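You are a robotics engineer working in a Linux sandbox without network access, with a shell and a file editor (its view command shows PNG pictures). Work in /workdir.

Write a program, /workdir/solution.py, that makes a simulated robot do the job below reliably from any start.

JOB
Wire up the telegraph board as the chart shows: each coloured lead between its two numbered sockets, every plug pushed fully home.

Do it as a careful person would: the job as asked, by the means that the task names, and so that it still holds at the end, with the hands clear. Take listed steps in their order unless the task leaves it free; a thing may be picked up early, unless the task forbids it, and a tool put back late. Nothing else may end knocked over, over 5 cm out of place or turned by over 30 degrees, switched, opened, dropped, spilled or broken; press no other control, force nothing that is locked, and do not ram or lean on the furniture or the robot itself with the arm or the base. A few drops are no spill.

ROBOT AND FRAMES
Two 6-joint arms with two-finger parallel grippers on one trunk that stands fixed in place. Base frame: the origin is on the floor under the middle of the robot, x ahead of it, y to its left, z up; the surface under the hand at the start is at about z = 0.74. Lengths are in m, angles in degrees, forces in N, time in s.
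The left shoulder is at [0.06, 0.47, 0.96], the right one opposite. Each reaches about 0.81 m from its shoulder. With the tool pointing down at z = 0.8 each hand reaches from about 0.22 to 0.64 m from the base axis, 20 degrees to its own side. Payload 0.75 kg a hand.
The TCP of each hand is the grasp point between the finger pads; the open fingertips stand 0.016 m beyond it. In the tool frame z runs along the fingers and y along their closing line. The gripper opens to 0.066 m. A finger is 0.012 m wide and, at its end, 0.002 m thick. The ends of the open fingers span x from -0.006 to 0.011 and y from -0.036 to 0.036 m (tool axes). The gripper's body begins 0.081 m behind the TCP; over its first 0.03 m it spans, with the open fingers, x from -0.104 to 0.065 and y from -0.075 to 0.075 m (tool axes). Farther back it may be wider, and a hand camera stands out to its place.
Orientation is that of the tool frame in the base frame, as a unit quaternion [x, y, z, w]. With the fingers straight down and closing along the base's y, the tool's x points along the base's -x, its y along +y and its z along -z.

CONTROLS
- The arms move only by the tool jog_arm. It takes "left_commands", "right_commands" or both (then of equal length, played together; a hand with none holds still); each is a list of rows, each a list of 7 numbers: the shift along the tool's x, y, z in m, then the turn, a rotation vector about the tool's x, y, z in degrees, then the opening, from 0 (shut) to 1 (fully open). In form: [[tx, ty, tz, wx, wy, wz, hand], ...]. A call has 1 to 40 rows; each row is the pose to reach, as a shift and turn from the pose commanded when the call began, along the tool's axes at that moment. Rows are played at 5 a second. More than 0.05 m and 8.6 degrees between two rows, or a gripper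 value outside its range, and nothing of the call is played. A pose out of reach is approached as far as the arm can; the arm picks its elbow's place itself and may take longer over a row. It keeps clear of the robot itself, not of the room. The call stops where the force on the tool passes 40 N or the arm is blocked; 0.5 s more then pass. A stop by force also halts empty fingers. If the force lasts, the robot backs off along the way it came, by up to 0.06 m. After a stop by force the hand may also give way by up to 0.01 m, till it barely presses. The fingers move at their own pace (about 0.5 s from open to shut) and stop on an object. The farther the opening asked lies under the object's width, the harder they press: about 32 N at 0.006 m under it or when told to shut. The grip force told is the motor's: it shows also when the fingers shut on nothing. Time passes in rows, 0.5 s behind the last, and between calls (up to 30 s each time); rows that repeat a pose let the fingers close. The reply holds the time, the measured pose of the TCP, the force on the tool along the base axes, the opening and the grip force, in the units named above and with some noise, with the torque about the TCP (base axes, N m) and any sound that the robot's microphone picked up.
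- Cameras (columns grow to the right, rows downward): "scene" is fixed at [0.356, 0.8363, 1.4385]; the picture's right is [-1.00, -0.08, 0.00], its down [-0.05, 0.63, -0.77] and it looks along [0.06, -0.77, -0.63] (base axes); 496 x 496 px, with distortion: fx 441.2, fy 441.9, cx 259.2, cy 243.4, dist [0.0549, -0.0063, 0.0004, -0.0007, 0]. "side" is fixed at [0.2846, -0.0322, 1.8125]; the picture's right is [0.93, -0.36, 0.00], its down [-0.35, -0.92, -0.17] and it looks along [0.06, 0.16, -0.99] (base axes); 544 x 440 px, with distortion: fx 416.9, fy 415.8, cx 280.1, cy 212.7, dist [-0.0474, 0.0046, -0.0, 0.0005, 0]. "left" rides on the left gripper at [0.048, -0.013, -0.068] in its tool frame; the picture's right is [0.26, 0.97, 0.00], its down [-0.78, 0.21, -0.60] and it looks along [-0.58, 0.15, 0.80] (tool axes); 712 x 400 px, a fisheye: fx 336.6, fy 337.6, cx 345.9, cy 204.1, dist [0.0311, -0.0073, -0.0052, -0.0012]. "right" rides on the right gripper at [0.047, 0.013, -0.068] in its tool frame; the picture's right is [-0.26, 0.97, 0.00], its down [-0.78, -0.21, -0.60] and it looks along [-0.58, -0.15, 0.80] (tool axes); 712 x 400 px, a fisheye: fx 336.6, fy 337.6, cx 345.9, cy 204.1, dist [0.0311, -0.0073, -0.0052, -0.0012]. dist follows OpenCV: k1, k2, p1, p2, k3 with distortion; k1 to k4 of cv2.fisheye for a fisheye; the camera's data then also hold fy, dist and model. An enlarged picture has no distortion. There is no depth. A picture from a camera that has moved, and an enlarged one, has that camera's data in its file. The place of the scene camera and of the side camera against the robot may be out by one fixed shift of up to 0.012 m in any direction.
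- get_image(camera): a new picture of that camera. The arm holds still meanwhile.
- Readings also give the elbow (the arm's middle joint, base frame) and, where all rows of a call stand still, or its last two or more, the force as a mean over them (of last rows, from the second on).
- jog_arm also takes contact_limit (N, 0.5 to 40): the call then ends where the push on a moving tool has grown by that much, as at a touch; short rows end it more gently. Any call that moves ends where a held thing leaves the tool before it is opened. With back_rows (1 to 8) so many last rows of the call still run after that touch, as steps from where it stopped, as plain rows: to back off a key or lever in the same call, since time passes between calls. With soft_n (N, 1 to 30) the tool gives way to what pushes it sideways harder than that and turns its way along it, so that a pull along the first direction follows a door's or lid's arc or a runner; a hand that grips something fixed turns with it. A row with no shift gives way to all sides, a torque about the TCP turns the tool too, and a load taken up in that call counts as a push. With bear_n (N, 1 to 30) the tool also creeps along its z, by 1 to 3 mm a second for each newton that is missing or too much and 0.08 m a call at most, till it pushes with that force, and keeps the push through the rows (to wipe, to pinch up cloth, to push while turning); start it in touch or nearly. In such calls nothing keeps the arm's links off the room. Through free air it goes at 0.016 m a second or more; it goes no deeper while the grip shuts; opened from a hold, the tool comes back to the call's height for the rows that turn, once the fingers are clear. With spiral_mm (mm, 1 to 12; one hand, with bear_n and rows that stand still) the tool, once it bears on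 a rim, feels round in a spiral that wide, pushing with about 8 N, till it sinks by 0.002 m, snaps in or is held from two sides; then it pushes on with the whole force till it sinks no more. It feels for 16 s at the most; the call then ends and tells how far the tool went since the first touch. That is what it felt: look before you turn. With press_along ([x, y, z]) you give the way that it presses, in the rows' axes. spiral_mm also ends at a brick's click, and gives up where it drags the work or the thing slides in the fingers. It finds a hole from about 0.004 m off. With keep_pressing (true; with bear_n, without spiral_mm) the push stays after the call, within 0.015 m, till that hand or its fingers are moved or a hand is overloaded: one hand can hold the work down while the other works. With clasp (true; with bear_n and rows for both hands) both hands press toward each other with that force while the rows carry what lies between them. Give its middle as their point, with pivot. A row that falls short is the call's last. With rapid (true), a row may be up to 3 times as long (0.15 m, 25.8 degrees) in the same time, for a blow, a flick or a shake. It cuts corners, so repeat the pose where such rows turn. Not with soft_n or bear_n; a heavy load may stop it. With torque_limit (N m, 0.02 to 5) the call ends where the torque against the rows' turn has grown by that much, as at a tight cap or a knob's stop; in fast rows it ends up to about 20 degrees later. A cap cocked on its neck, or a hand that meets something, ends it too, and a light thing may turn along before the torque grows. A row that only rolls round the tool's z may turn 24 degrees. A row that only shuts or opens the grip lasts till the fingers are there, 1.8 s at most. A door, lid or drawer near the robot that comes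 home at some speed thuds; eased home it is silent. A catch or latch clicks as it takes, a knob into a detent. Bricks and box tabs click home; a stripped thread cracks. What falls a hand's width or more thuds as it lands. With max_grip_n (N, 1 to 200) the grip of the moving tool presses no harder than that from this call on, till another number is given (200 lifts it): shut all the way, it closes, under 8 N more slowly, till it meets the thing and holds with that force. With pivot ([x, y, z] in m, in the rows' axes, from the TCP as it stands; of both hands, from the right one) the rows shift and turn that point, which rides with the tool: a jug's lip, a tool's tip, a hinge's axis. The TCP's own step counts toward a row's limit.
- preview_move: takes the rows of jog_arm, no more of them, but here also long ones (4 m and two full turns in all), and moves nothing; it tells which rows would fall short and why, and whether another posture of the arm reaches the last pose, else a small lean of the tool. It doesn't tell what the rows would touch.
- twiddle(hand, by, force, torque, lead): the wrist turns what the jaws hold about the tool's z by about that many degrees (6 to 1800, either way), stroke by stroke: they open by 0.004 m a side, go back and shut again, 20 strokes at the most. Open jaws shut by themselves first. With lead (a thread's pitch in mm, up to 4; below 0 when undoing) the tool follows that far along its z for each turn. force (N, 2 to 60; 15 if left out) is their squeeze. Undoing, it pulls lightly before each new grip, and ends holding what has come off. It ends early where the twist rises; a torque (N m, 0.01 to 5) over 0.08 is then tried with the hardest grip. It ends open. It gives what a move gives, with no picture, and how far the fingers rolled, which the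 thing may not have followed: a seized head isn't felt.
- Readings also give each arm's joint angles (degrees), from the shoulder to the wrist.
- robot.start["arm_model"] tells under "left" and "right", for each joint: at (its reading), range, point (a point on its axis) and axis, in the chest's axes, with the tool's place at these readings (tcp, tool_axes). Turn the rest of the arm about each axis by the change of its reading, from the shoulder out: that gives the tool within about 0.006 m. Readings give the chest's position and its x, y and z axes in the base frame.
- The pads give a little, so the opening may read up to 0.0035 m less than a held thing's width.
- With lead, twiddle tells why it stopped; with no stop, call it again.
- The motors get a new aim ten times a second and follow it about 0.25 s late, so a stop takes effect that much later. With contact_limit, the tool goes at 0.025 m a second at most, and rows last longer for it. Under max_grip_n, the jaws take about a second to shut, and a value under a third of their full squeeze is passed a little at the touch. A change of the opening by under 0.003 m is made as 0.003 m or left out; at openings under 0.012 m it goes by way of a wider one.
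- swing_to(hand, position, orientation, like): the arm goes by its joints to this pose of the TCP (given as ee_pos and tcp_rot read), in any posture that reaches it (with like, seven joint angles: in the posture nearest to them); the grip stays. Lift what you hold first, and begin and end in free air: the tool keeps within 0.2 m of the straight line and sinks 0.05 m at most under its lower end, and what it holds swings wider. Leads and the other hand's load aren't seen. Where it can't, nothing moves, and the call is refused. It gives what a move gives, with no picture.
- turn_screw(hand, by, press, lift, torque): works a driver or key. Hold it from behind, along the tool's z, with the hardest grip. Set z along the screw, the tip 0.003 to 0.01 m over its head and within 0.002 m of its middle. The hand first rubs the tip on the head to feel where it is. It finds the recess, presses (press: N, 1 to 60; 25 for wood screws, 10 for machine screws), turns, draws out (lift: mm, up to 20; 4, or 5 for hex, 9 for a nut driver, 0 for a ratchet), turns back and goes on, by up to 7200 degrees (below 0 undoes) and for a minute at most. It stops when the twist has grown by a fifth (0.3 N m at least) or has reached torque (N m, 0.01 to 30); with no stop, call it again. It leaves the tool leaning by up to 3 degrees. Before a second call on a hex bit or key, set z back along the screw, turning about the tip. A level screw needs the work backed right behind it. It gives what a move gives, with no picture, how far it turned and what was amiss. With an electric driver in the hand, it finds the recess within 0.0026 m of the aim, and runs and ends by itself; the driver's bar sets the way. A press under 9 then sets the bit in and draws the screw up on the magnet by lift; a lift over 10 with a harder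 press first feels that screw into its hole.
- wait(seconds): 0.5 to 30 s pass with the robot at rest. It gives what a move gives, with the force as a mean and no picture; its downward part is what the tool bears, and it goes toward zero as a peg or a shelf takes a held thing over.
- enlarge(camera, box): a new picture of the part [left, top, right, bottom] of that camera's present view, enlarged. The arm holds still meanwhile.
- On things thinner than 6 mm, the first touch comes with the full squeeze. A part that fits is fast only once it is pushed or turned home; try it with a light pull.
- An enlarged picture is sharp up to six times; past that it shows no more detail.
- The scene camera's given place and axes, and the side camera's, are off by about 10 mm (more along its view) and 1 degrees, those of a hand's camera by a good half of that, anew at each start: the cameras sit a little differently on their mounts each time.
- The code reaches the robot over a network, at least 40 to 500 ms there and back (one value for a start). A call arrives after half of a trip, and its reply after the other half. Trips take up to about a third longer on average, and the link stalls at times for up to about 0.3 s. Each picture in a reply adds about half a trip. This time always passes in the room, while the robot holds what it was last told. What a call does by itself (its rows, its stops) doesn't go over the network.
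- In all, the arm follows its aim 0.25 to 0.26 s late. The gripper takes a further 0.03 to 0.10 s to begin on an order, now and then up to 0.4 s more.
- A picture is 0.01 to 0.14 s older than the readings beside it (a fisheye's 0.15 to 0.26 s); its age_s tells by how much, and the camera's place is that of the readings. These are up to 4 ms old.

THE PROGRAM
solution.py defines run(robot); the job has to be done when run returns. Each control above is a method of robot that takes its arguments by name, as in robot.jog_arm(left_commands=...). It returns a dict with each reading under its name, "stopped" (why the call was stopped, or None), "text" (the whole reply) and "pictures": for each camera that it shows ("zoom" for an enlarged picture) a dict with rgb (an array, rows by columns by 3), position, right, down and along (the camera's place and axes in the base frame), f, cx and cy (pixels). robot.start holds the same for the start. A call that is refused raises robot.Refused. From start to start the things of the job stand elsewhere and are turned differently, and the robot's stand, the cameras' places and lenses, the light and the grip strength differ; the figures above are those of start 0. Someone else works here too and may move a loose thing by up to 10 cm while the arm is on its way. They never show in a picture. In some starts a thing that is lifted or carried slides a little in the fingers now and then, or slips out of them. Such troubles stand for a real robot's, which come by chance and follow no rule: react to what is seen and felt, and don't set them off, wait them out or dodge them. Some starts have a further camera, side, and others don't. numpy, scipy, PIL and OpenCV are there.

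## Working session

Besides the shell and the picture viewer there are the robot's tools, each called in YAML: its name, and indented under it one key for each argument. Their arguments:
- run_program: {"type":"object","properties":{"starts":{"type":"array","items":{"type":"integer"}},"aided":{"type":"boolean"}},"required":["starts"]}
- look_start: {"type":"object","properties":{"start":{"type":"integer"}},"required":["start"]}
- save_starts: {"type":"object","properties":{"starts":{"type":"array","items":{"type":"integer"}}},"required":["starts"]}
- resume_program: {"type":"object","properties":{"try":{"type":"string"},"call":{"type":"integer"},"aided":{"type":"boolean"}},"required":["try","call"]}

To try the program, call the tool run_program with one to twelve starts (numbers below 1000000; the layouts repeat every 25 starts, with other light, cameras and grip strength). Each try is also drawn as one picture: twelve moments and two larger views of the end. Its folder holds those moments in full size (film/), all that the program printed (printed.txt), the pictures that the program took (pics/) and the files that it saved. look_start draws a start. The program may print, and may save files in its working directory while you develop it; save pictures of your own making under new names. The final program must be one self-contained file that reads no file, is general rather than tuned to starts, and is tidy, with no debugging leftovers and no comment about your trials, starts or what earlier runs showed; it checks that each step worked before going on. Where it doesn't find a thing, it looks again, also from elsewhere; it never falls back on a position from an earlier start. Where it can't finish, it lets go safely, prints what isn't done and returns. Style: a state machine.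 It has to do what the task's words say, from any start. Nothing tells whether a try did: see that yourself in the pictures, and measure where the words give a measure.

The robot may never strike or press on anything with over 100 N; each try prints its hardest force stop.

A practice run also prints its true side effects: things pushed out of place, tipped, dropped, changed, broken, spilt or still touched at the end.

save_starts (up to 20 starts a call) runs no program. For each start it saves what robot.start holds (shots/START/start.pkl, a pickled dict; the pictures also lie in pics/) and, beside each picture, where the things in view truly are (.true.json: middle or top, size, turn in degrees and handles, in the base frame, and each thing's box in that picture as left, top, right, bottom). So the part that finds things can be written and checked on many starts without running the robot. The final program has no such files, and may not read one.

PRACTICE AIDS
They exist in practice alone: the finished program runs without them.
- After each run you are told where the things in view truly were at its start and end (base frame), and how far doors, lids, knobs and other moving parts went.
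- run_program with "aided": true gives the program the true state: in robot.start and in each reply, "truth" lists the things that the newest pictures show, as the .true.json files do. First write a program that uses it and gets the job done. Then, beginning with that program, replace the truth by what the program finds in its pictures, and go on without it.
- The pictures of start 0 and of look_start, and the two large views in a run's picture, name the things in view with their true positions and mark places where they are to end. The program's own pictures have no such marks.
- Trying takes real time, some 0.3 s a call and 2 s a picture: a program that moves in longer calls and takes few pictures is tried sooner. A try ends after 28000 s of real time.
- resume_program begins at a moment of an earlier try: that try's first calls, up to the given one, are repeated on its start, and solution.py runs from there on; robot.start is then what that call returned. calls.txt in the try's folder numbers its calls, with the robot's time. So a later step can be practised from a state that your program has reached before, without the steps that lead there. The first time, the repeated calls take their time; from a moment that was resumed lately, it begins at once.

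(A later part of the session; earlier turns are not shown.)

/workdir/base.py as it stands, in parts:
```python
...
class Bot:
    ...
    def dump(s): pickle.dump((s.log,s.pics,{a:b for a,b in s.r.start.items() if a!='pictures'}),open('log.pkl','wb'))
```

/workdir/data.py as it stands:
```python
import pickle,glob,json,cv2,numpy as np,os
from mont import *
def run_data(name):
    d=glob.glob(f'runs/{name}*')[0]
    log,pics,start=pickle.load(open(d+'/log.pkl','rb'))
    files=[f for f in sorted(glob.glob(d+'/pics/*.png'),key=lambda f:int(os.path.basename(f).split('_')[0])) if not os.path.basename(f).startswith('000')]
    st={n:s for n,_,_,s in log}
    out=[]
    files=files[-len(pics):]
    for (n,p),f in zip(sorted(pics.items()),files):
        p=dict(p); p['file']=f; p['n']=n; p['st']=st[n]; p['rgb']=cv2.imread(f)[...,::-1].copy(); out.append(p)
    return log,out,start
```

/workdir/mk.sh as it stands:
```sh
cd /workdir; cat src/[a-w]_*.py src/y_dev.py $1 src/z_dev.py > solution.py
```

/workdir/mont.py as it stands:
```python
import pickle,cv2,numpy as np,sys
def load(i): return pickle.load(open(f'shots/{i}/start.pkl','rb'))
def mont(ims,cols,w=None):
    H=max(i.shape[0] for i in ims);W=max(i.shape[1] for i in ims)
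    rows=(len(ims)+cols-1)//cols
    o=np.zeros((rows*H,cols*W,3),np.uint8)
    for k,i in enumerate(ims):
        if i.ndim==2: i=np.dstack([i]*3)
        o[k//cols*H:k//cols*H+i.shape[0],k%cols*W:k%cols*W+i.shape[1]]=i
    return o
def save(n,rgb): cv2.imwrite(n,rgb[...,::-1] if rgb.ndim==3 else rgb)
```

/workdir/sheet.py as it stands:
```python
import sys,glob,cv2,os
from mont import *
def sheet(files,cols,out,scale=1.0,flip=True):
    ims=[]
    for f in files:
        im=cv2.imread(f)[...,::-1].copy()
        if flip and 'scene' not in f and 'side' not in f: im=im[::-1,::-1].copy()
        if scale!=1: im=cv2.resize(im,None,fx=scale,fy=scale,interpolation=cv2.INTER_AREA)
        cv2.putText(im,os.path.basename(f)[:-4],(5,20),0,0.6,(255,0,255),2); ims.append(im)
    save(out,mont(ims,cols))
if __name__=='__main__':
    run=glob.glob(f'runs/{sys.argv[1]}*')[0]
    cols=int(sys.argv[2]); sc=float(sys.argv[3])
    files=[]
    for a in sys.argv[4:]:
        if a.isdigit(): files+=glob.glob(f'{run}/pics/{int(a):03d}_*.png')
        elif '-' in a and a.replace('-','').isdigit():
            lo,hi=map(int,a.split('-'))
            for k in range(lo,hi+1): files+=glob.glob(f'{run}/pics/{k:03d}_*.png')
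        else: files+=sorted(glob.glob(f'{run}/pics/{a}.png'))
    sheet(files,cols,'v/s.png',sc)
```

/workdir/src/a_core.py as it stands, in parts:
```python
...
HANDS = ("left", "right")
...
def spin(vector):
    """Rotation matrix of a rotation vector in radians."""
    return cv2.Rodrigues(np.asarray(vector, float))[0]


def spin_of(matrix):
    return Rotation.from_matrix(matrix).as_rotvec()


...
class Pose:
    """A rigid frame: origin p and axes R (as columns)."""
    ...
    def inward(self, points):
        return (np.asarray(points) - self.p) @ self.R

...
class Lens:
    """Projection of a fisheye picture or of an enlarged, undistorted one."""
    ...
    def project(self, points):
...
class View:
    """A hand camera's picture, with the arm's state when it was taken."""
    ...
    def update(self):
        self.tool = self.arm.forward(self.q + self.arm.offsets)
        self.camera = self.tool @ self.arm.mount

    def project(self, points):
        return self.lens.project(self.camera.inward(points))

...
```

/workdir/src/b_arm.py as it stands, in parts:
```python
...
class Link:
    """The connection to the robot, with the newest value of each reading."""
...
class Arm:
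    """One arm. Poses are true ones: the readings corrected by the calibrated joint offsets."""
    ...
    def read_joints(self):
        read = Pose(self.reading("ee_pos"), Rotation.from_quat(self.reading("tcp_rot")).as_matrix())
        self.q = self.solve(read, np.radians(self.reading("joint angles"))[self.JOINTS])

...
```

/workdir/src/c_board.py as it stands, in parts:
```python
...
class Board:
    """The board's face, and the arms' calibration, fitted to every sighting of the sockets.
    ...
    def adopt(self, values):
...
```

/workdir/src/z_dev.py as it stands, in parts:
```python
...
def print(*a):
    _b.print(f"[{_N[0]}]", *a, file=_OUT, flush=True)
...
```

run_program:
  starts: [0,2,3,5,6,7,8,9]
  aided: true

```text
start 0: the program ran to its end; ended at 136 s after 84 calls; force stops 0; side effects: none; picture: runs/017_start0/film.png
truly, at the start (base frame, m): red lead middle [0.334, 0.211, 0.743]; red plug middle [0.415, 0.289, 0.746], turned -61.0 degrees; red plug middle [0.443, 0.241, 0.747], turned -62.0 degrees; blue lead middle [0.285, -0.162, 0.742]; blue plug middle [0.397, -0.15, 0.746], turned -98.0 degrees; blue plug middle [0.39, -0.205, 0.746], turned -98.0 degrees; green lead middle [0.367, 0.169, 0.744]; green plug middle [0.479, 0.151, 0.746], turned -114.0 degrees; green plug middle [0.456, 0.1, 0.746], turned -113.0 degrees; yellow lead middle [0.24, 0.386, 0.734]; yellow plug middle [0.352, 0.402, 0.747], turned -97.0 degrees; yellow plug middle [0.345, 0.347, 0.747], turned -96.0 degrees; white lead middle [0.352, -0.05, 0.743]; white plug middle [0.463, -0.032, 0.746], turned -95.0 degrees; white plug middle [0.458, -0.088, 0.746], turned -95.0 degrees
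truly, at the end (base frame, m): red lead middle [0.334, 0.211, 0.743]; red plug middle [0.415, 0.289, 0.746], turned -61.0 degrees; red plug middle [0.443, 0.241, 0.747], turned -62.0 degrees; blue lead middle [0.285, -0.162, 0.742]; blue plug middle [0.397, -0.15, 0.746], turned -98.0 degrees; blue plug middle [0.39, -0.205, 0.746], turned -98.0 degrees; green lead middle [0.367, 0.169, 0.744]; green plug middle [0.479, 0.151, 0.746], turned -114.0 degrees; green plug middle [0.456, 0.1, 0.746], turned -113.0 degrees; yellow lead middle [0.24, 0.386, 0.734]; yellow plug middle [0.352, 0.402, 0.747], turned -97.0 degrees; yellow plug middle [0.345, 0.347, 0.747], turned -96.0 degrees; white lead middle [0.352, -0.05, 0.743]; white plug middle [0.463, -0.032, 0.746], turned -95.0 degrees; white plug middle [0.458, -0.088, 0.746], turned -95.0 degrees; wiring chart middle [0.844, 0.089, 0.873], turned -98.0 degrees

start 2: the program ran to its end; ended at 138 s after 78 calls; force stops 0; side effects: none; picture: runs/017_start2/film.png
truly, at the start (base frame, m): red lead middle [0.388, 0.266, 0.743]; red plug middle [0.492, 0.31, 0.746], turned -81.0 degrees; red plug middle [0.5, 0.255, 0.746], turned -81.0 degrees; blue lead middle [0.374, -0.238, 0.744]; blue plug middle [0.471, -0.179, 0.747], turned -74.0 degrees; blue plug middle [0.489, -0.233, 0.746], turned -73.0 degrees; green lead middle [0.379, 0.126, 0.743]; green plug middle [0.492, 0.119, 0.746], turned -108.0 degrees; green plug middle [0.476, 0.066, 0.746], turned -108.0 degrees; yellow lead middle [0.238, 0.385, 0.732]; yellow plug middle [0.35, 0.385, 0.747], turned -104.0 degrees; yellow plug middle [0.336, 0.332, 0.746], turned -104.0 degrees; white lead middle [0.382, -0.138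, 0.743]; white plug middle [0.469, -0.067, 0.746], turned -65.0 degrees; white plug middle [0.493, -0.118, 0.746], turned -65.0 degrees
truly, at the end (base frame, m): red lead middle [0.388, 0.266, 0.743]; red plug middle [0.492, 0.31, 0.746], turned -81.0 degrees; red plug middle [0.5, 0.255, 0.746], turned -81.0 degrees; blue lead middle [0.374, -0.238, 0.744]; blue plug middle [0.471, -0.179, 0.747], turned -74.0 degrees; blue plug middle [0.489, -0.233, 0.746], turned -73.0 degrees; green lead middle [0.379, 0.126, 0.743]; green plug middle [0.492, 0.119, 0.746], turned -108.0 degrees; green plug middle [0.476, 0.066, 0.746], turned -108.0 degrees; yellow lead middle [0.238, 0.385, 0.732]; yellow plug middle [0.35, 0.385, 0.747], turned -104.0 degrees; yellow plug middle [0.336, 0.332, 0.746], turned -104.0 degrees; white lead middle [0.382, -0.138, 0.743]; white plug middle [0.469, -0.067, 0.746], turned -65.0 degrees; white plug middle [0.493, -0.118, 0.746], turned -65.0 degrees; wiring chart middle [0.79, 0.185, 0.873], turned -95.0 degrees

start 3: the program ran to its end; ended at 139 s after 84 calls; force stops 0; side effects: none; picture: runs/017_start3/film.png
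truly, at the start (base frame, m): red lead middle [0.323, 0.156, 0.743]; red plug middle [0.396, 0.244, 0.746], turned -54.0 degrees; red plug middle [0.428, 0.198, 0.746], turned -54.0 degrees; blue lead middle [0.368, -0.205, 0.743]; blue plug middle [0.481, -0.219, 0.746], turned -111.0 degrees; blue plug middle [0.461, -0.271, 0.746], turned -111.0 degrees; green lead middle [0.324, 0.048, 0.744]; green plug middle [0.422, 0.102, 0.747], turned -72.0 degrees; green plug middle [0.437, 0.053, 0.746], turned -75.0 degrees; yellow lead middle [0.366, 0.299, 0.743]; yellow plug middle [0.476, 0.303, 0.746], turned -95.0 degrees; yellow plug middle [0.471, 0.247, 0.746], turned -95.0 degrees; white lead middle [0.293, -0.019, 0.744]; white plug middle [0.406, -0.002, 0.747], turned -94.0 degrees; white plug middle [0.399, -0.057, 0.746], turned -97.0 degrees
truly, at the end (base frame, m): red lead middle [0.323, 0.156, 0.743]; red plug middle [0.396, 0.244, 0.746], turned -54.0 degrees; red plug middle [0.428, 0.198, 0.746], turned -54.0 degrees; blue lead middle [0.368, -0.205, 0.743]; blue plug middle [0.481, -0.219, 0.746], turned -111.0 degrees; blue plug middle [0.461, -0.271, 0.746], turned -111.0 degrees; green lead middle [0.324, 0.048, 0.744]; green plug middle [0.422, 0.102, 0.747], turned -72.0 degrees; green plug middle [0.437, 0.053, 0.746], turned -75.0 degrees; yellow lead middle [0.366, 0.299, 0.743]; yellow plug middle [0.476, 0.303, 0.746], turned -95.0 degrees; yellow plug middle [0.471, 0.247, 0.746], turned -95.0 degrees; white lead middle [0.293, -0.019, 0.744]; white plug middle [0.406, -0.002, 0.747], turned -94.0 degrees; white plug middle [0.399, -0.057, 0.746], turned -97.0 degrees; wiring chart middle [0.824, 0.106, 0.873], turned -100.0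 degrees

start 5: the program ran to its end; ended at 128 s after 78 calls; force stops 0; side effects: none; picture: runs/017_start5/film.png
truly, at the start (base frame, m): red lead middle [0.334, 0.288, 0.743]; red plug middle [0.446, 0.281, 0.747], turned -110.0 degrees; red plug middle [0.429, 0.226, 0.746], turned -108.0 degrees; blue lead middle [0.371, -0.225, 0.743]; blue plug middle [0.468, -0.166, 0.746], turned -73.0 degrees; blue plug middle [0.484, -0.22, 0.746], turned -73.0 degrees; green lead middle [0.364, 0.172, 0.744]; green plug middle [0.479, 0.188, 0.746], turned -96.0 degrees; green plug middle [0.468, 0.13, 0.747], turned -96.0 degrees; yellow lead middle [0.36, 0.368, 0.744]; yellow plug middle [0.46, 0.423, 0.746], turned -76.0 degrees; yellow plug middle [0.473, 0.369, 0.746], turned -76.0 degrees; white lead middle [0.38, 0.083, 0.743]; white plug middle [0.491, 0.061, 0.746], turned -116.0 degrees; white plug middle [0.467, 0.01, 0.746], turned -116.0 degrees
truly, at the end (base frame, m): red lead middle [0.334, 0.288, 0.743]; red plug middle [0.446, 0.281, 0.747], turned -110.0 degrees; red plug middle [0.429, 0.226, 0.746], turned -108.0 degrees; blue lead middle [0.371, -0.225, 0.743]; blue plug middle [0.468, -0.166, 0.746], turned -73.0 degrees; blue plug middle [0.484, -0.22, 0.746], turned -73.0 degrees; green lead middle [0.364, 0.172, 0.744]; green plug middle [0.479, 0.188, 0.746], turned -96.0 degrees; green plug middle [0.468, 0.13, 0.747], turned -96.0 degrees; yellow lead middle [0.36, 0.368, 0.744]; yellow plug middle [0.46, 0.423, 0.746], turned -76.0 degrees; yellow plug middle [0.473, 0.369, 0.746], turned -76.0 degrees; white lead middle [0.38, 0.083, 0.743]; white plug middle [0.491, 0.061, 0.746], turned -116.0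 degrees; white plug middle [0.467, 0.01, 0.746], turned -116.0 degrees; wiring chart middle [0.814, 0.202, 0.873], turned -93.0 degrees

start 6: the program ran to its end; ended at 7 s after 6 calls; force stops 0; side effects: none; picture: runs/017_start6/film.png
truly, at the start (base frame, m): red lead middle [0.368, 0.352, 0.743]; red plug middle [0.481, 0.345, 0.746], turned -108.0 degrees; red plug middle [0.464, 0.292, 0.746], turned -108.0 degrees; blue lead middle [0.359, -0.152, 0.743]; blue plug middle [0.471, -0.171, 0.746], turned -114.0 degrees; blue plug middle [0.448, -0.222, 0.746], turned -114.0 degrees; green lead middle [0.345, 0.2, 0.743]; green plug middle [0.456, 0.226, 0.746], turned -91.0 degrees; green plug middle [0.455, 0.17, 0.746], turned -91.0 degrees; yellow lead middle [0.35, 0.481, 0.743]; yellow plug middle [0.463, 0.492, 0.746], turned -99.0 degrees; yellow plug middle [0.455, 0.436, 0.746], turned -99.0 degrees; white lead middle [0.369, 0.008, 0.743]; white plug middle [0.481, 0.025, 0.746], turned -96.0 degrees; white plug middle [0.475, -0.031, 0.746], turned -96.0 degrees
truly, at the end (base frame, m): red lead middle [0.368, 0.352, 0.743]; red plug middle [0.481, 0.345, 0.746], turned -108.0 degrees; red plug middle [0.464, 0.292, 0.746], turned -108.0 degrees; blue lead middle [0.359, -0.152, 0.743]; blue plug middle [0.471, -0.171, 0.746], turned -114.0 degrees; blue plug middle [0.448, -0.222, 0.746], turned -114.0 degrees; green lead middle [0.345, 0.2, 0.743]; green plug middle [0.456, 0.226, 0.746], turned -91.0 degrees; green plug middle [0.455, 0.17, 0.746], turned -91.0 degrees; yellow lead middle [0.35, 0.481, 0.743]; yellow plug middle [0.463, 0.492, 0.746], turned -99.0 degrees; yellow plug middle [0.455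, 0.436, 0.746], turned -99.0 degrees; white lead middle [0.369, 0.008, 0.743]; white plug middle [0.481, 0.025, 0.746], turned -96.0 degrees; white plug middle [0.475, -0.031, 0.746], turned -96.0 degrees
Traceback (most recent call last):
  File "solution.py", line 710, in run
    _run(robot)
    ~~~~^^^^^^^
  File "solution.py", line 678, in run
    park(L); calibrate(B, R)
             ~~~~~~~~~^^^^^^
  File "solution.py", line 644, in calibrate
    board.fit()
    ~~~~~~~~~^^
  File "solution.py", line 500, in fit
    weights = np.ones_like(self.misses(self.values))
                           ~~~~~~~~~~~^^^^^^^^^^^^^
  File "solution.py", line 496, in misses
    return 1000 * np.concatenate(parts).ravel()
                  ~~~~~~~~~~~~~~^^^^^^^
ValueError: need at least one array to concatenate

start 7: the program ran to its end; ended at 9 s after 6 calls; force stops 0; side effects: none; picture: runs/017_start7/film.png
truly, at the start (base frame, m): red lead middle [0.309, 0.276, 0.743]; red plug middle [0.423, 0.28, 0.746], turned -102.0 degrees; red plug middle [0.411, 0.225, 0.746], turned -102.0 degrees; blue lead middle [0.308, -0.173, 0.743]; blue plug middle [0.408, -0.118, 0.746], turned -75.0 degrees; blue plug middle [0.422, -0.173, 0.746], turned -75.0 degrees; green lead middle [0.31, 0.145, 0.743]; green plug middle [0.422, 0.131, 0.746], turned -112.0 degrees; green plug middle [0.402, 0.079, 0.746], turned -112.0 degrees; yellow lead middle [0.299, 0.441, 0.743]; yellow plug middle [0.413, 0.438, 0.746], turned -106.0 degrees; yellow plug middle [0.397, 0.384, 0.746], turned -106.0 degrees; white lead middle [0.241, 0.015, 0.742]; white plug middle [0.339, 0.073, 0.746], turned -73.0 degrees; white plug middle [0.355, 0.019, 0.746], turned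 -73.0 degrees
truly, at the end (base frame, m): red lead middle [0.309, 0.276, 0.743]; red plug middle [0.423, 0.28, 0.746], turned -102.0 degrees; red plug middle [0.411, 0.225, 0.746], turned -102.0 degrees; blue lead middle [0.308, -0.173, 0.743]; blue plug middle [0.408, -0.118, 0.746], turned -75.0 degrees; blue plug middle [0.422, -0.173, 0.746], turned -75.0 degrees; green lead middle [0.31, 0.145, 0.743]; green plug middle [0.422, 0.131, 0.746], turned -112.0 degrees; green plug middle [0.402, 0.079, 0.746], turned -112.0 degrees; yellow lead middle [0.299, 0.441, 0.743]; yellow plug middle [0.413, 0.438, 0.746], turned -106.0 degrees; yellow plug middle [0.397, 0.384, 0.746], turned -106.0 degrees; white lead middle [0.241, 0.015, 0.742]; white plug middle [0.339, 0.073, 0.746], turned -73.0 degrees; white plug middle [0.355, 0.019, 0.746], turned -73.0 degrees
Traceback (most recent call last):
  File "solution.py", line 710, in run
    _run(robot)
    ~~~~^^^^^^^
  File "solution.py", line 678, in run
    park(L); calibrate(B, R)
             ~~~~~~~~~^^^^^^
  File "solution.py", line 644, in calibrate
    board.fit()
    ~~~~~~~~~^^
  File "solution.py", line 500, in fit
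    weights = np.ones_like(self.misses(self.values))
                           ~~~~~~~~~~~^^^^^^^^^^^^^
  File "solution.py", line 496, in misses
    return 1000 * np.concatenate(parts).ravel()
                  ~~~~~~~~~~~~~~^^^^^^^
ValueError: need at least one array to concatenate

start 8: the program ran to its end; ended at 144 s after 78 calls; force stops 0; side effects: none; picture: runs/017_start8/film.png
truly, at the start (base frame, m): red lead middle [0.299, 0.2, 0.743]; red plug middle [0.413, 0.25, 0.746], turned -78.0 degrees; red plug middle [0.404, 0.173, 0.747], turned -88.0 degrees; blue lead middle [0.313, -0.262, 0.743]; blue plug middle [0.4, -0.189, 0.746], turned -64.0 degrees; blue plug middle [0.425, -0.24, 0.746], turned -64.0 degrees; green lead middle [0.334, 0.091, 0.743]; green plug middle [0.442, 0.144, 0.746], turned -84.0 degrees; green plug middle [0.443, 0.0, 0.747], turned -115.0 degrees; yellow lead middle [0.309, 0.368, 0.743]; yellow plug middle [0.417, 0.403, 0.746], turned -86.0 degrees; yellow plug middle [0.421, 0.347, 0.746], turned -86.0 degrees; white lead middle [0.382, 0.041, 0.743]; white plug middle [0.495, 0.031, 0.746], turned -110.0 degrees; white plug middle [0.476, -0.023, 0.746], turned -109.0 degrees
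truly, at the end (base frame, m): red lead middle [0.299, 0.2, 0.743]; red plug middle [0.413, 0.25, 0.746], turned -78.0 degrees; red plug middle [0.404, 0.173, 0.747], turned -88.0 degrees; blue lead middle [0.313, -0.262, 0.743]; blue plug middle [0.4, -0.189, 0.746], turned -64.0 degrees; blue plug middle [0.425, -0.24, 0.746], turned -64.0 degrees; green lead middle [0.334, 0.091, 0.743]; green plug middle [0.442, 0.144, 0.746], turned -84.0 degrees; green plug middle [0.443, 0.0, 0.747], turned -115.0 degrees; yellow lead middle [0.309, 0.368, 0.743]; yellow plug middle [0.417, 0.403, 0.746], turned -86.0 degrees; yellow plug middle [0.421, 0.347, 0.746], turned -86.0 degrees; white lead middle [0.382, 0.041, 0.743]; white plug middle [0.495, 0.031, 0.746], turned -110.0 degrees; white plug middle [0.476, -0.023, 0.746], turned -109.0 degrees; wiring chart middle [0.786, 0.121, 0.873], turned -82.0 degrees

start 9: the program ran to its end; ended at 172 s after 83 calls; force stops 0; side effects: none; picture: runs/017_start9/film.png
truly, at the start (base frame, m): red lead middle [0.369, 0.28, 0.744]; red plug middle [0.48, 0.257, 0.746], turned -116.0 degrees; red plug middle [0.455, 0.207, 0.747], turned -117.0 degrees; blue lead middle [0.295, -0.203, 0.742]; blue plug middle [0.388, -0.166, 0.746], turned -88.0 degrees; blue plug middle [0.422, -0.231, 0.746], turned -93.0 degrees; green lead middle [0.362, 0.178, 0.743]; green plug middle [0.469, 0.141, 0.746], turned -125.0 degrees; green plug middle [0.437, 0.095, 0.746], turned -124.0 degrees; yellow lead middle [0.333, 0.398, 0.743]; yellow plug middle [0.446, 0.397, 0.746], turned -105.0 degrees; yellow plug middle [0.432, 0.343, 0.746], turned -105.0 degrees; white lead middle [0.289, -0.084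, 0.742]; white plug middle [0.387, -0.009, 0.746], turned -59.0 degrees; white plug middle [0.391, -0.066, 0.746], turned -64.0 degrees
truly, at the end (base frame, m): red lead middle [0.369, 0.28, 0.744]; red plug middle [0.48, 0.257, 0.746], turned -116.0 degrees; red plug middle [0.455, 0.207, 0.747], turned -117.0 degrees; blue lead middle [0.295, -0.203, 0.742]; blue plug middle [0.388, -0.166, 0.746], turned -88.0 degrees; blue plug middle [0.422, -0.231, 0.746], turned -93.0 degrees; green lead middle [0.362, 0.178, 0.743]; green plug middle [0.469, 0.141, 0.746], turned -125.0 degrees; green plug middle [0.437, 0.095, 0.746], turned -124.0 degrees; yellow lead middle [0.333, 0.398, 0.743]; yellow plug middle [0.446, 0.397, 0.746], turned -105.0 degrees; yellow plug middle [0.432, 0.343, 0.746], turned -105.0 degrees; white lead middle [0.289, -0.084, 0.742]; white plug middle [0.387, -0.009, 0.746], turned -59.0 degrees; white plug middle [0.391, -0.066, 0.746], turned -64.0 degrees; wiring chart middle [0.816, 0.139, 0.873], turned -85.0 degrees
```

```bash
cd /workdir; for s in 0 2 3 5 8 9; do echo == $s; grep -v '^\[[0-9]*\] [0-9] ' runs/017_start$s/out.txt;  grep '^\[[0-9]*\] [0-9] ' runs/017_start$s/out.txt | awk '{printf "%s:%.2f ",$2,$3}'; echo; done; python - <<'E'
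import glob
from sheet import *
f=[x for s in (6,7) for x in sorted(glob.glob(f'runs/017_start{s}/pics/0*right.png'))[1:]]
sheet(f,2,'v/s.png',1.0)
E
```

```text
== 0
[4] first 10
[20] [ 0.5417  0.0996  0.7773 -0.0041] [-0.0109  0.1209 -0.3857 -0.3386  0.4342 -0.7102] [ 0.0527  0.0178 -0.0733]
[44] first 10
[60] [ 0.5402  0.1007  0.7785 -0.0007] [-0.1353 -0.3174 -0.0473  0.371   0.2224  1.7511] [ 0.0539 -0.0122 -0.0687]
[84] cpu 13.08176115
4:0.12 4:0.12 3:0.17 2:0.19 2:0.25 1:0.26 6:0.28 4:0.29 7:0.20 4:0.26 2:0.26 4:0.30 5:0.34 3:0.34 6:0.34 5:0.36 
== 2
[4] first 10
[20] [0.535  0.1067 0.7773 0.0123] [-0.0212 -0.2146  0.0422  1.9448 -0.3347 -1.2049] [ 0.0411  0.007  -0.058 ]
[41] first 10
[57] [0.5388 0.1028 0.7755 0.0063] [-0.8084  0.1302 -0.0091  1.2862  0.8267 -2.7699] [ 0.0415 -0.0109 -0.0636]
[78] cpu 10.682552461
5:0.12 4:0.08 3:0.14 2:0.15 4:0.14 0:0.14 7:0.27 4:0.37 8:0.28 4:0.36 2:0.35 3:0.35 6:0.37 3:0.37 7:0.47 5:0.48 
== 3
[4] first 9
[20] [0.5245 0.1057 0.7764 0.0068] [-0.0267 -0.0462 -0.0977  1.7007  3.815  -0.2648] [ 0.047  0.013 -0.063]
[44] first 9
[60] [ 0.537   0.0948  0.7727 -0.0145] [ 1.8482  0.3316  0.432  -2.9884 -2.023  -3.2174] [ 0.043  -0.0046 -0.067 ]
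[84] cpu 13.367421545000001
4:0.06 4:0.17 3:0.19 2:0.19 2:0.40 1:0.41 6:0.37 4:0.38 8:0.27 4:0.24 3:0.31 4:0.39 6:0.48 3:0.50 6:0.52 6:0.58 
== 5
[4] first 9
[20] [0.5386 0.1039 0.7758 0.005 ] [-0.0164  0.2184 -0.2777  0.9922 -0.1732  0.8318] [ 0.0473  0.0124 -0.0721]
[41] first 10
[57] [0.5402 0.1017 0.7742 0.0033] [-0.6085  0.5185 -0.3296  1.2015  0.2557  1.3828] [ 0.0496 -0.0124 -0.0632]
[78] cpu 12.937905704999999
5:0.14 4:0.15 3:0.27 2:0.32 3:0.45 1:0.47 6:0.47 4:0.52 7:0.33 4:0.35 2:0.39 4:0.40 5:0.44 4:0.50 6:0.63 6:0.55 
== 8
[4] first 9
[20] [0.5215 0.1121 0.7748 0.0219] [-0.034  -0.3603  0.423   3.804   1.0348  0.5134] [ 0.0458  0.0127 -0.0608]
[41] first 10
[57] [0.5343 0.1009 0.774  0.0002] [ 0.3925 -0.0074  0.4739 -0.9539  0.6875  2.8507] [ 0.0575 -0.0073 -0.0792]
[78] cpu 12.914052376999999
4:0.09 4:0.12 3:0.32 2:0.39 2:0.41 1:0.42 6:0.41 3:0.46 7:0.30 4:0.36 3:0.36 3:0.35 5:0.42 4:0.43 6:0.43 6:0.48 
== 9
[4] first 10
[20] [ 0.5497  0.0997  0.774  -0.002 ] [-0.0062  0.2819 -0.0381 -0.1015 -2.697  -0.58  ] [ 0.0476  0.018  -0.0763]
[44] first 0
[46] first 0
[62] [ 0.5497  0.0997  0.774  -0.002 ] [0. 0. 0. 0. 0. 0.] [ 0.0477 -0.0129 -0.0686]
[83] cpu 10.777177514
5:0.13 5:0.12 3:0.29 2:0.36 4:0.37 0:0.37 7:0.42 4:0.54 0:0.54 0:0.54 0:0.54 0:0.54 0:0.54 0:0.54 0:0.54 0:0.54 
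```

View /workdir/v/s.png

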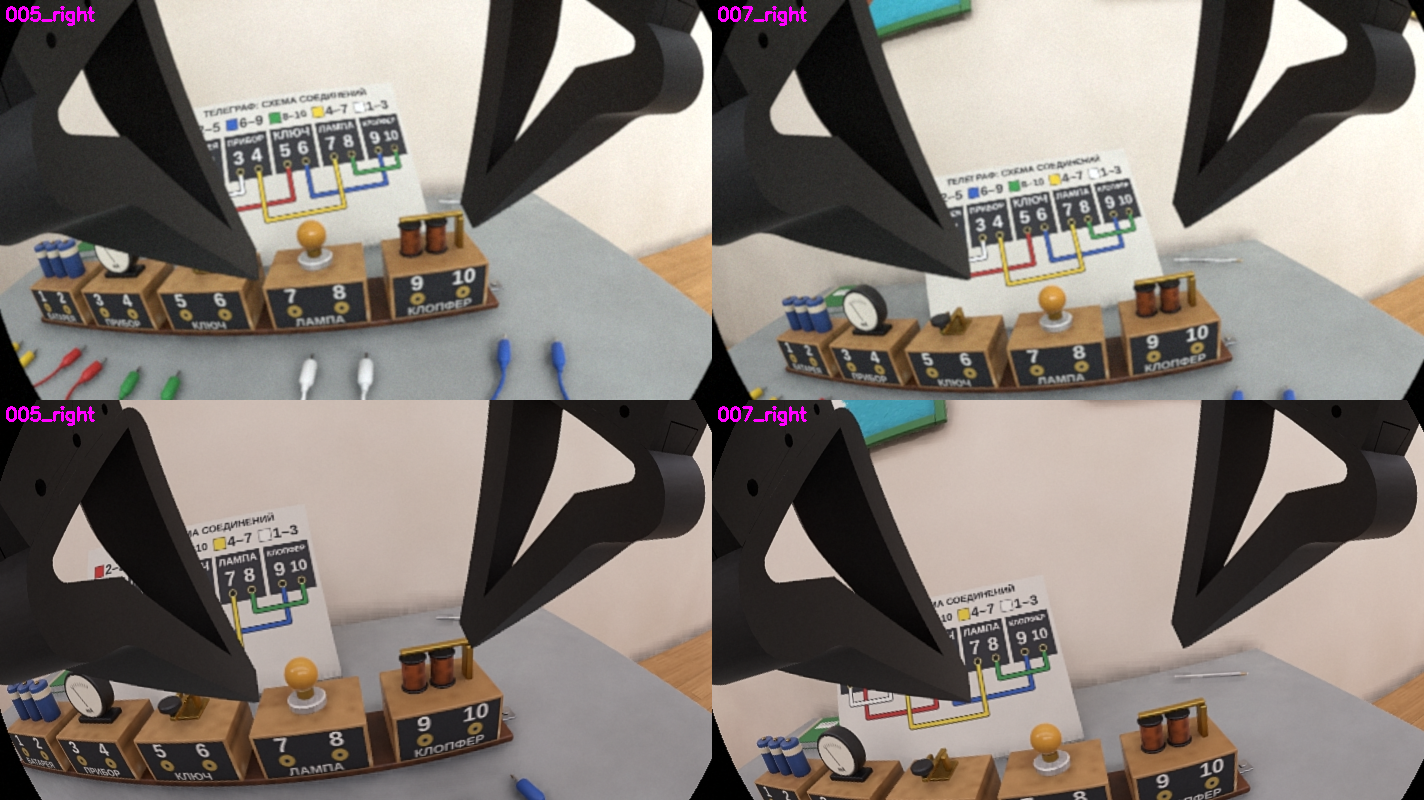

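```bash
cd /workdir; cat > t12.py <<'E'
import sys,time,glob
exec(''.join(open(f).read() for f in sorted(glob.glob('src/[a-w]_*.py'))))
from data import *
np.set_printoptions(precision=2,suppress=True,linewidth=170)
class Fake: pass
def setup(name):
    log,pics,start=run_data(name); S=int(name.split('start')[1])
    r=Fake(); r.start=load(S); link=Link(r); arms=[Arm(link,h) for h in HANDS]; B=Board(arms)
    def view(p):
        arm=arms[HANDS.index(p['cam'])]; link.readings.update(p['st']); arm.read_joints(); return View(arm,p)
    return pics,arms,B,view
def survey_run(s):
    pics,arms,B,view=setup(f'017_start{s}'); values,tags,truth=pickle.load(open(f'runs/017_start{s}/state.pkl','rb')); B.adopt(values)
    for p in pics: p['tag']=tags.get(p['n'],('cal',))
    return pics,arms,B,view,truth
def flip(a): return np.ascontiguousarray(a[::-1,::-1]).astype(np.uint8)
E
python - <<'E'
from t12 import *
ims=[]
pics,arms,B,view,truth=survey_run(9)
ims+=[flip(p['rgb']) for p in pics if p['n'] in (44,46)]
for s in (0,3,8):
    pics,arms,B,view,truth=survey_run(s)
    ims+=[flip(p['rgb']) for p in pics if p['tag'][0]=='survey' and p['tag'][1] in (0.0,0.28)]
save('v/s.png',mont(ims,2))
E
```

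```text
(no output)
```

View /workdir/v/s.png

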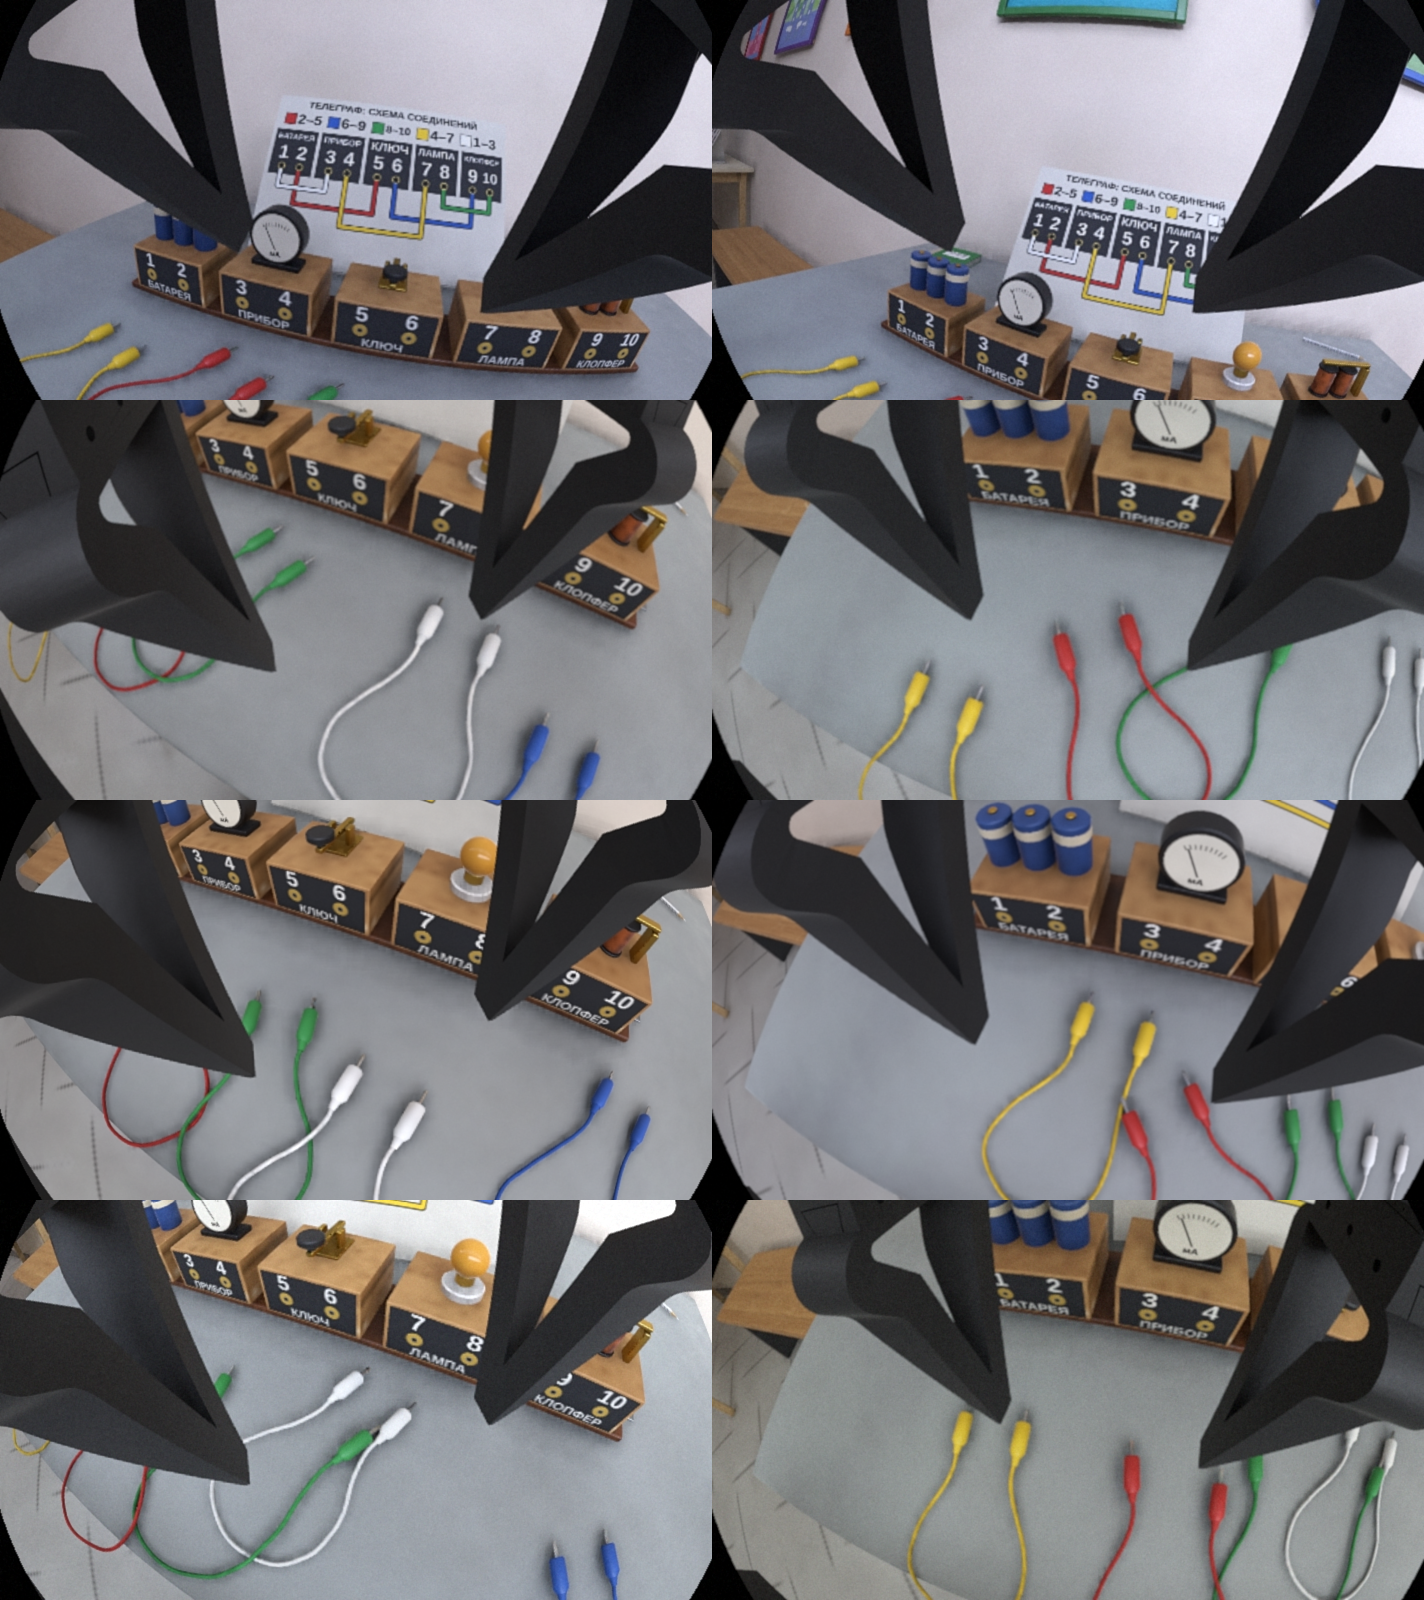

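```bash
cd /workdir; cat > t13.py <<'E'
from t12 import *
data=[]
for s in (0,2,3,5,8,9):
    pics,arms,B,view,truth=survey_run(s)
    for a in arms:
        if not a.offsets.any(): continue
        P=[p for p in pics if p['cam']==a.hand and p['box'] is None and p['st'][a.hand+'_width']>0.06]
        st=np.stack([p['rgb'].mean(-1) for p in P]); 
        sv=[p for p in P if p['tag'][0] in('survey','look')]
        data.append((s,a.hand,a.lens,a.mount.p,a.mount.R,np.percentile(st,75,axis=0),[p['rgb'] for p in sv],P[0]['st'][a.hand+'_width']))
        print(s,a.hand,a.mount.p*1000,np.degrees(spin_of(a.mount.R@a.nominal_mount.R.T)),data[-1][-1])
pickle.dump([(d[0],d[1],vars(d[2]),*d[3:]) for d in data],open('v/fing.pkl','wb'))
save('v/s.png',mont([flip(d[5]) for d in data[:6]],2))
E
python t13.py
```

```text
0 left [ 53.9  -12.23 -68.69] [-0.03 -0.74 -0.05] 0.066
0 right [ 52.6   17.5  -73.82] [-0.38  0.03 -0.03] 0.066
2 left [ 41.5  -10.9  -63.58] [-0.03 -0.84  0.07] 0.066
2 right [ 41.17   6.74 -57.66] [-0.12  0.05 -0.01] 0.066
3 left [ 42.99  -4.59 -67.03] [ 0.57 -0.49  0.06] 0.0661
3 right [ 47.13  12.98 -62.09] [-0.5  -0.14 -0.  ] 0.0661
5 left [ 49.59 -12.4  -63.19] [-0.07 -0.16 -0.04] 0.0659
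5 right [ 47.44  12.07 -71.91] [0.07 0.   0.03] 0.0659
8 left [ 57.5   -7.29 -79.18] [-0.55  0.62 -0.1 ] 0.0659
8 right [ 45.83  12.34 -60.8 ] [-0.05 -0.28  0.02] 0.0659
9 left [ 47.74 -12.88 -68.59] [0. 0. 0.] 0.0659
9 right [ 47.61  18.05 -76.26] [ 0.22 -0.17 -0.03] 0.0659
```

View /workdir/v/s.png

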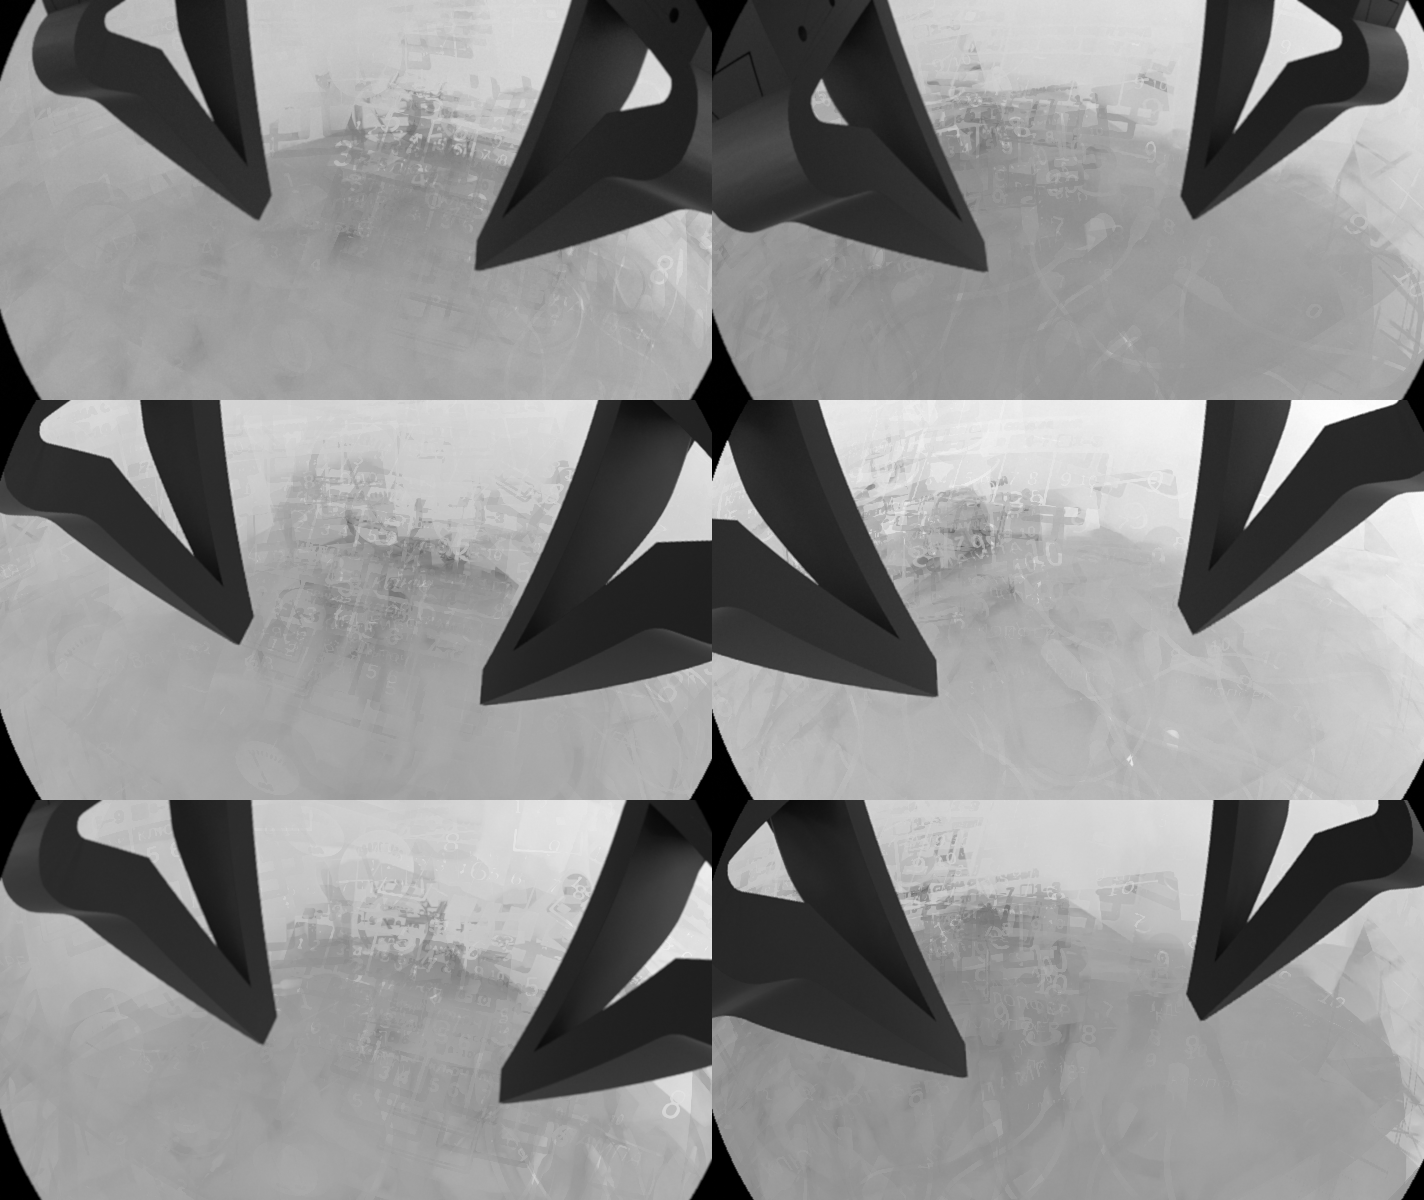

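```bash
cd /workdir; cat > t14.py <<'E'
from t12 import *
D=[d for d in pickle.load(open('v/fing.pkl','rb'))]
L=[]
for s,hand,lv,mp,mR,im,sv,w in D:
    lens=Lens.__new__(Lens); lens.__dict__.update(lv)
    bg=np.median(im[20:150,250:450]); dark=np.percentile(im[200:,:],15); 
    big=cv2.resize(im.astype(np.float32),None,fx=4,fy=4,interpolation=cv2.INTER_CUBIC)
    m=(big<0.62*bg).astype(np.uint8)
    sd=(cv2.distanceTransform(1-m,cv2.DIST_L2,5)-cv2.distanceTransform(m,cv2.DIST_L2,5))/4
    L.append((s,hand,lens,Pose(mp,mR),cv2.GaussianBlur(sd,(0,0),1),im))
# polyline: far-inner up, B, A, A', near outer up   (x, y beyond the pad, z) mm
P0=np.array([[-11,0,-25],[-1.4,0,15],[9,0,15.5],[9,2,15.5],[16,14,-15]],float)
def pts(P):
    out=[]
    for sg,p in zip((-1,1),P):
        p=(p+[0,33,0])*[1,sg,1]/1000
        for a,b,n in ((0,1,14),(1,2,8),(3,4,14)):
            t=np.linspace(0.12,0.9,n)[:,None]; out.append(p[a]+t*(p[b]-p[a]))
    return np.concatenate(out)
def res1(l,P,v):
    s,hand,lens,M,sd,im=l
    M2=Pose(M.p+v[:3]/1000,spin(np.radians(v[3:]))@M.R)
    px=lens.project(M2.inward(pts(P))); 
    return ndimage.map_coordinates(sd,(px[:,::-1].T+0.5)*4-0.5,order=1,mode='nearest'),px
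def split(x,sym):
    n=15 if sym else 30
    P=P0+x[:n].reshape(-1,5,3); P=np.broadcast_to(P,(2,5,3)); return P,x[n:].reshape(-1,6)
SP=np.array([[3,0.3,0.01],[2,0.01,2],[2,0.01,2],[2,0.5,0.5],[5,5,0.01]])
for sym in (1,0):
    n=15 if sym else 30
    def f(x):
        P,V=split(x,sym)
        return np.concatenate([res1(l,P,v)[0]/0.3 for l,v in zip(L,V)]+[(V/[1.5,1.5,1.5,.4,.4,.4]).ravel(),(x[:n].reshape(-1,5,3)/SP).ravel()])
    x=np.zeros(n+6*len(L))
    x=least_squares(f,x,loss='soft_l1',f_scale=2,diff_step=None,max_nfev=40,jac='3-point',x_scale=1).x
    P,V=split(x,sym); print(P)
    for l,v in zip(L,V): r=res1(l,P,v)[0]; print(l[0],l[1],v,np.sqrt((r**2).mean()).round(2), 'tip shift', (np.cross(np.radians(v[3:]),[0.004,0,0.015]-l[3].p)*1000+v[:3]))
ims=[]
for l,v in list(zip(L,V))[:4]:
    im=np.dstack([cv2.resize(l[5],None,fx=2,fy=2)]*3).astype(np.uint8)
    for p in res1(l,P,v)[1]: cv2.circle(im,tuple(((p+0.5)*2).astype(int)),2,(255,0,0),-1)
    ims.append(flip(im[200:700,350:1150]))
save('v/s.png',mont(ims,2))
E
python t14.py
```

```text
[[[-13.66   3.05 -25.  ]
  [ -1.31  -0.01  14.94]
  [  9.35   0.01  14.86]
  [  8.49   1.91  14.92]
  [ 15.05  13.43 -15.  ]]

 [[-13.66   3.05 -25.  ]
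  [ -1.31  -0.01  14.94]
  [  9.35   0.01  14.86]
  [  8.49   1.91  14.92]
  [ 15.05  13.43 -15.  ]]]
0 left [-0.58  0.04 -1.65  0.26  0.27  0.41] 0.2 tip shift [-0.27 -0.69 -1.36]
0 right [ 0.49 -1.07 -0.83 -0.39  0.04  0.28] 0.18 tip shift [ 0.63 -0.7  -0.68]
2 left [ 0.4  -0.57 -0.62  0.21 -0.22  0.04] 0.16 tip shift [ 0.09 -0.88 -0.73]
2 right [ 0.82  0.37 -1.49  0.13 -0.35  0.25] 0.19 tip shift [ 0.4   0.04 -1.74]
3 left [ 1.03 -0.72  0.56 -0.05 -0.23 -0.39] 0.13 tip shift [ 0.73 -0.38  0.4 ]
3 right [ 0.77 -0.45 -2.07 -0.22 -0.11 -0.31] 0.19 tip shift [ 0.55  0.07 -2.11]
5 left [ 0.19 -0.14  0.2   0.43  0.04  0.33] 0.15 tip shift [ 0.17 -0.99  0.32]
5 right [ 0.7  -0.04 -1.25 -0.02 -0.3   0.12] 0.17 tip shift [ 0.28 -0.09 -1.47]
8 left [-0.25 -0.38 -0.94  0.    0.18  0.18] 0.19 tip shift [ 0.02 -0.55 -0.77]
8 right [-0.29  0.02 -1.86 -0.24 -0.04  0.35] 0.2 tip shift [-0.27  0.07 -1.84]
9 left [-8.75  2.16  3.38  0.25 -0.28  0.05] 0.17 tip shift [-9.18  1.75  3.22]
9 right [ 0.69 -1.07 -0.99 -0.22 -0.03 -0.66] 0.14 tip shift [ 0.44 -0.21 -0.94]
[[[-13.81   3.1  -25.  ]
  [ -1.37  -0.01  15.4 ]
  [  8.82   0.    15.38]
  [  8.61   1.71  15.13]
  [ 15.23  13.3  -15.  ]]

 [[-12.99   2.85 -25.  ]
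  [ -1.07  -0.    14.61]
  [  8.32   0.    14.53]
  [  8.5    1.97  15.22]
  [ 15.25  13.25 -15.  ]]]
0 left [-0.43  0.22 -1.81  0.26  0.3   0.48] 0.2 tip shift [-0.08 -0.57 -1.49]
0 right [ 0.5  -1.28 -0.67 -0.56  0.07  0.24] 0.2 tip shift [ 0.69 -0.63 -0.44]
2 left [ 0.61 -0.43 -0.69  0.19 -0.25  0.08] 0.18 tip shift [ 0.26 -0.74 -0.82]
2 right [ 0.9   0.46 -1.34  0.06 -0.36  0.29] 0.16 tip shift [ 0.48  0.19 -1.58]
3 left [ 1.24 -0.53  0.6  -0.06 -0.29 -0.33] 0.14 tip shift [ 0.85 -0.22  0.39]
3 right [ 0.8  -0.48 -1.89 -0.33 -0.09 -0.29] 0.18 tip shift [ 0.61  0.19 -1.88]
5 left [ 0.38 -0.09  0.12  0.37  0.03  0.35] 0.14 tip shift [ 0.35 -0.87  0.22]
5 right [ 0.76 -0.07 -1.01 -0.12 -0.3   0.13] 0.15 tip shift [ 0.32  0.02 -1.21]
8 left [-0.12 -0.43 -0.94 -0.09  0.18  0.17] 0.21 tip shift [ 0.15 -0.45 -0.78]
8 right [-0.29  0.   -1.68 -0.35  0.    0.37] 0.18 tip shift [-0.2   0.19 -1.6 ]
9 left [-8.49  2.32  3.32  0.25 -0.35  0.08] 0.18 tip shift [-9.02  1.89  3.1 ]
9 right [ 0.76 -1.21 -0.72 -0.36 -0.05 -0.67] 0.14 tip shift [ 0.47 -0.13 -0.65]
```

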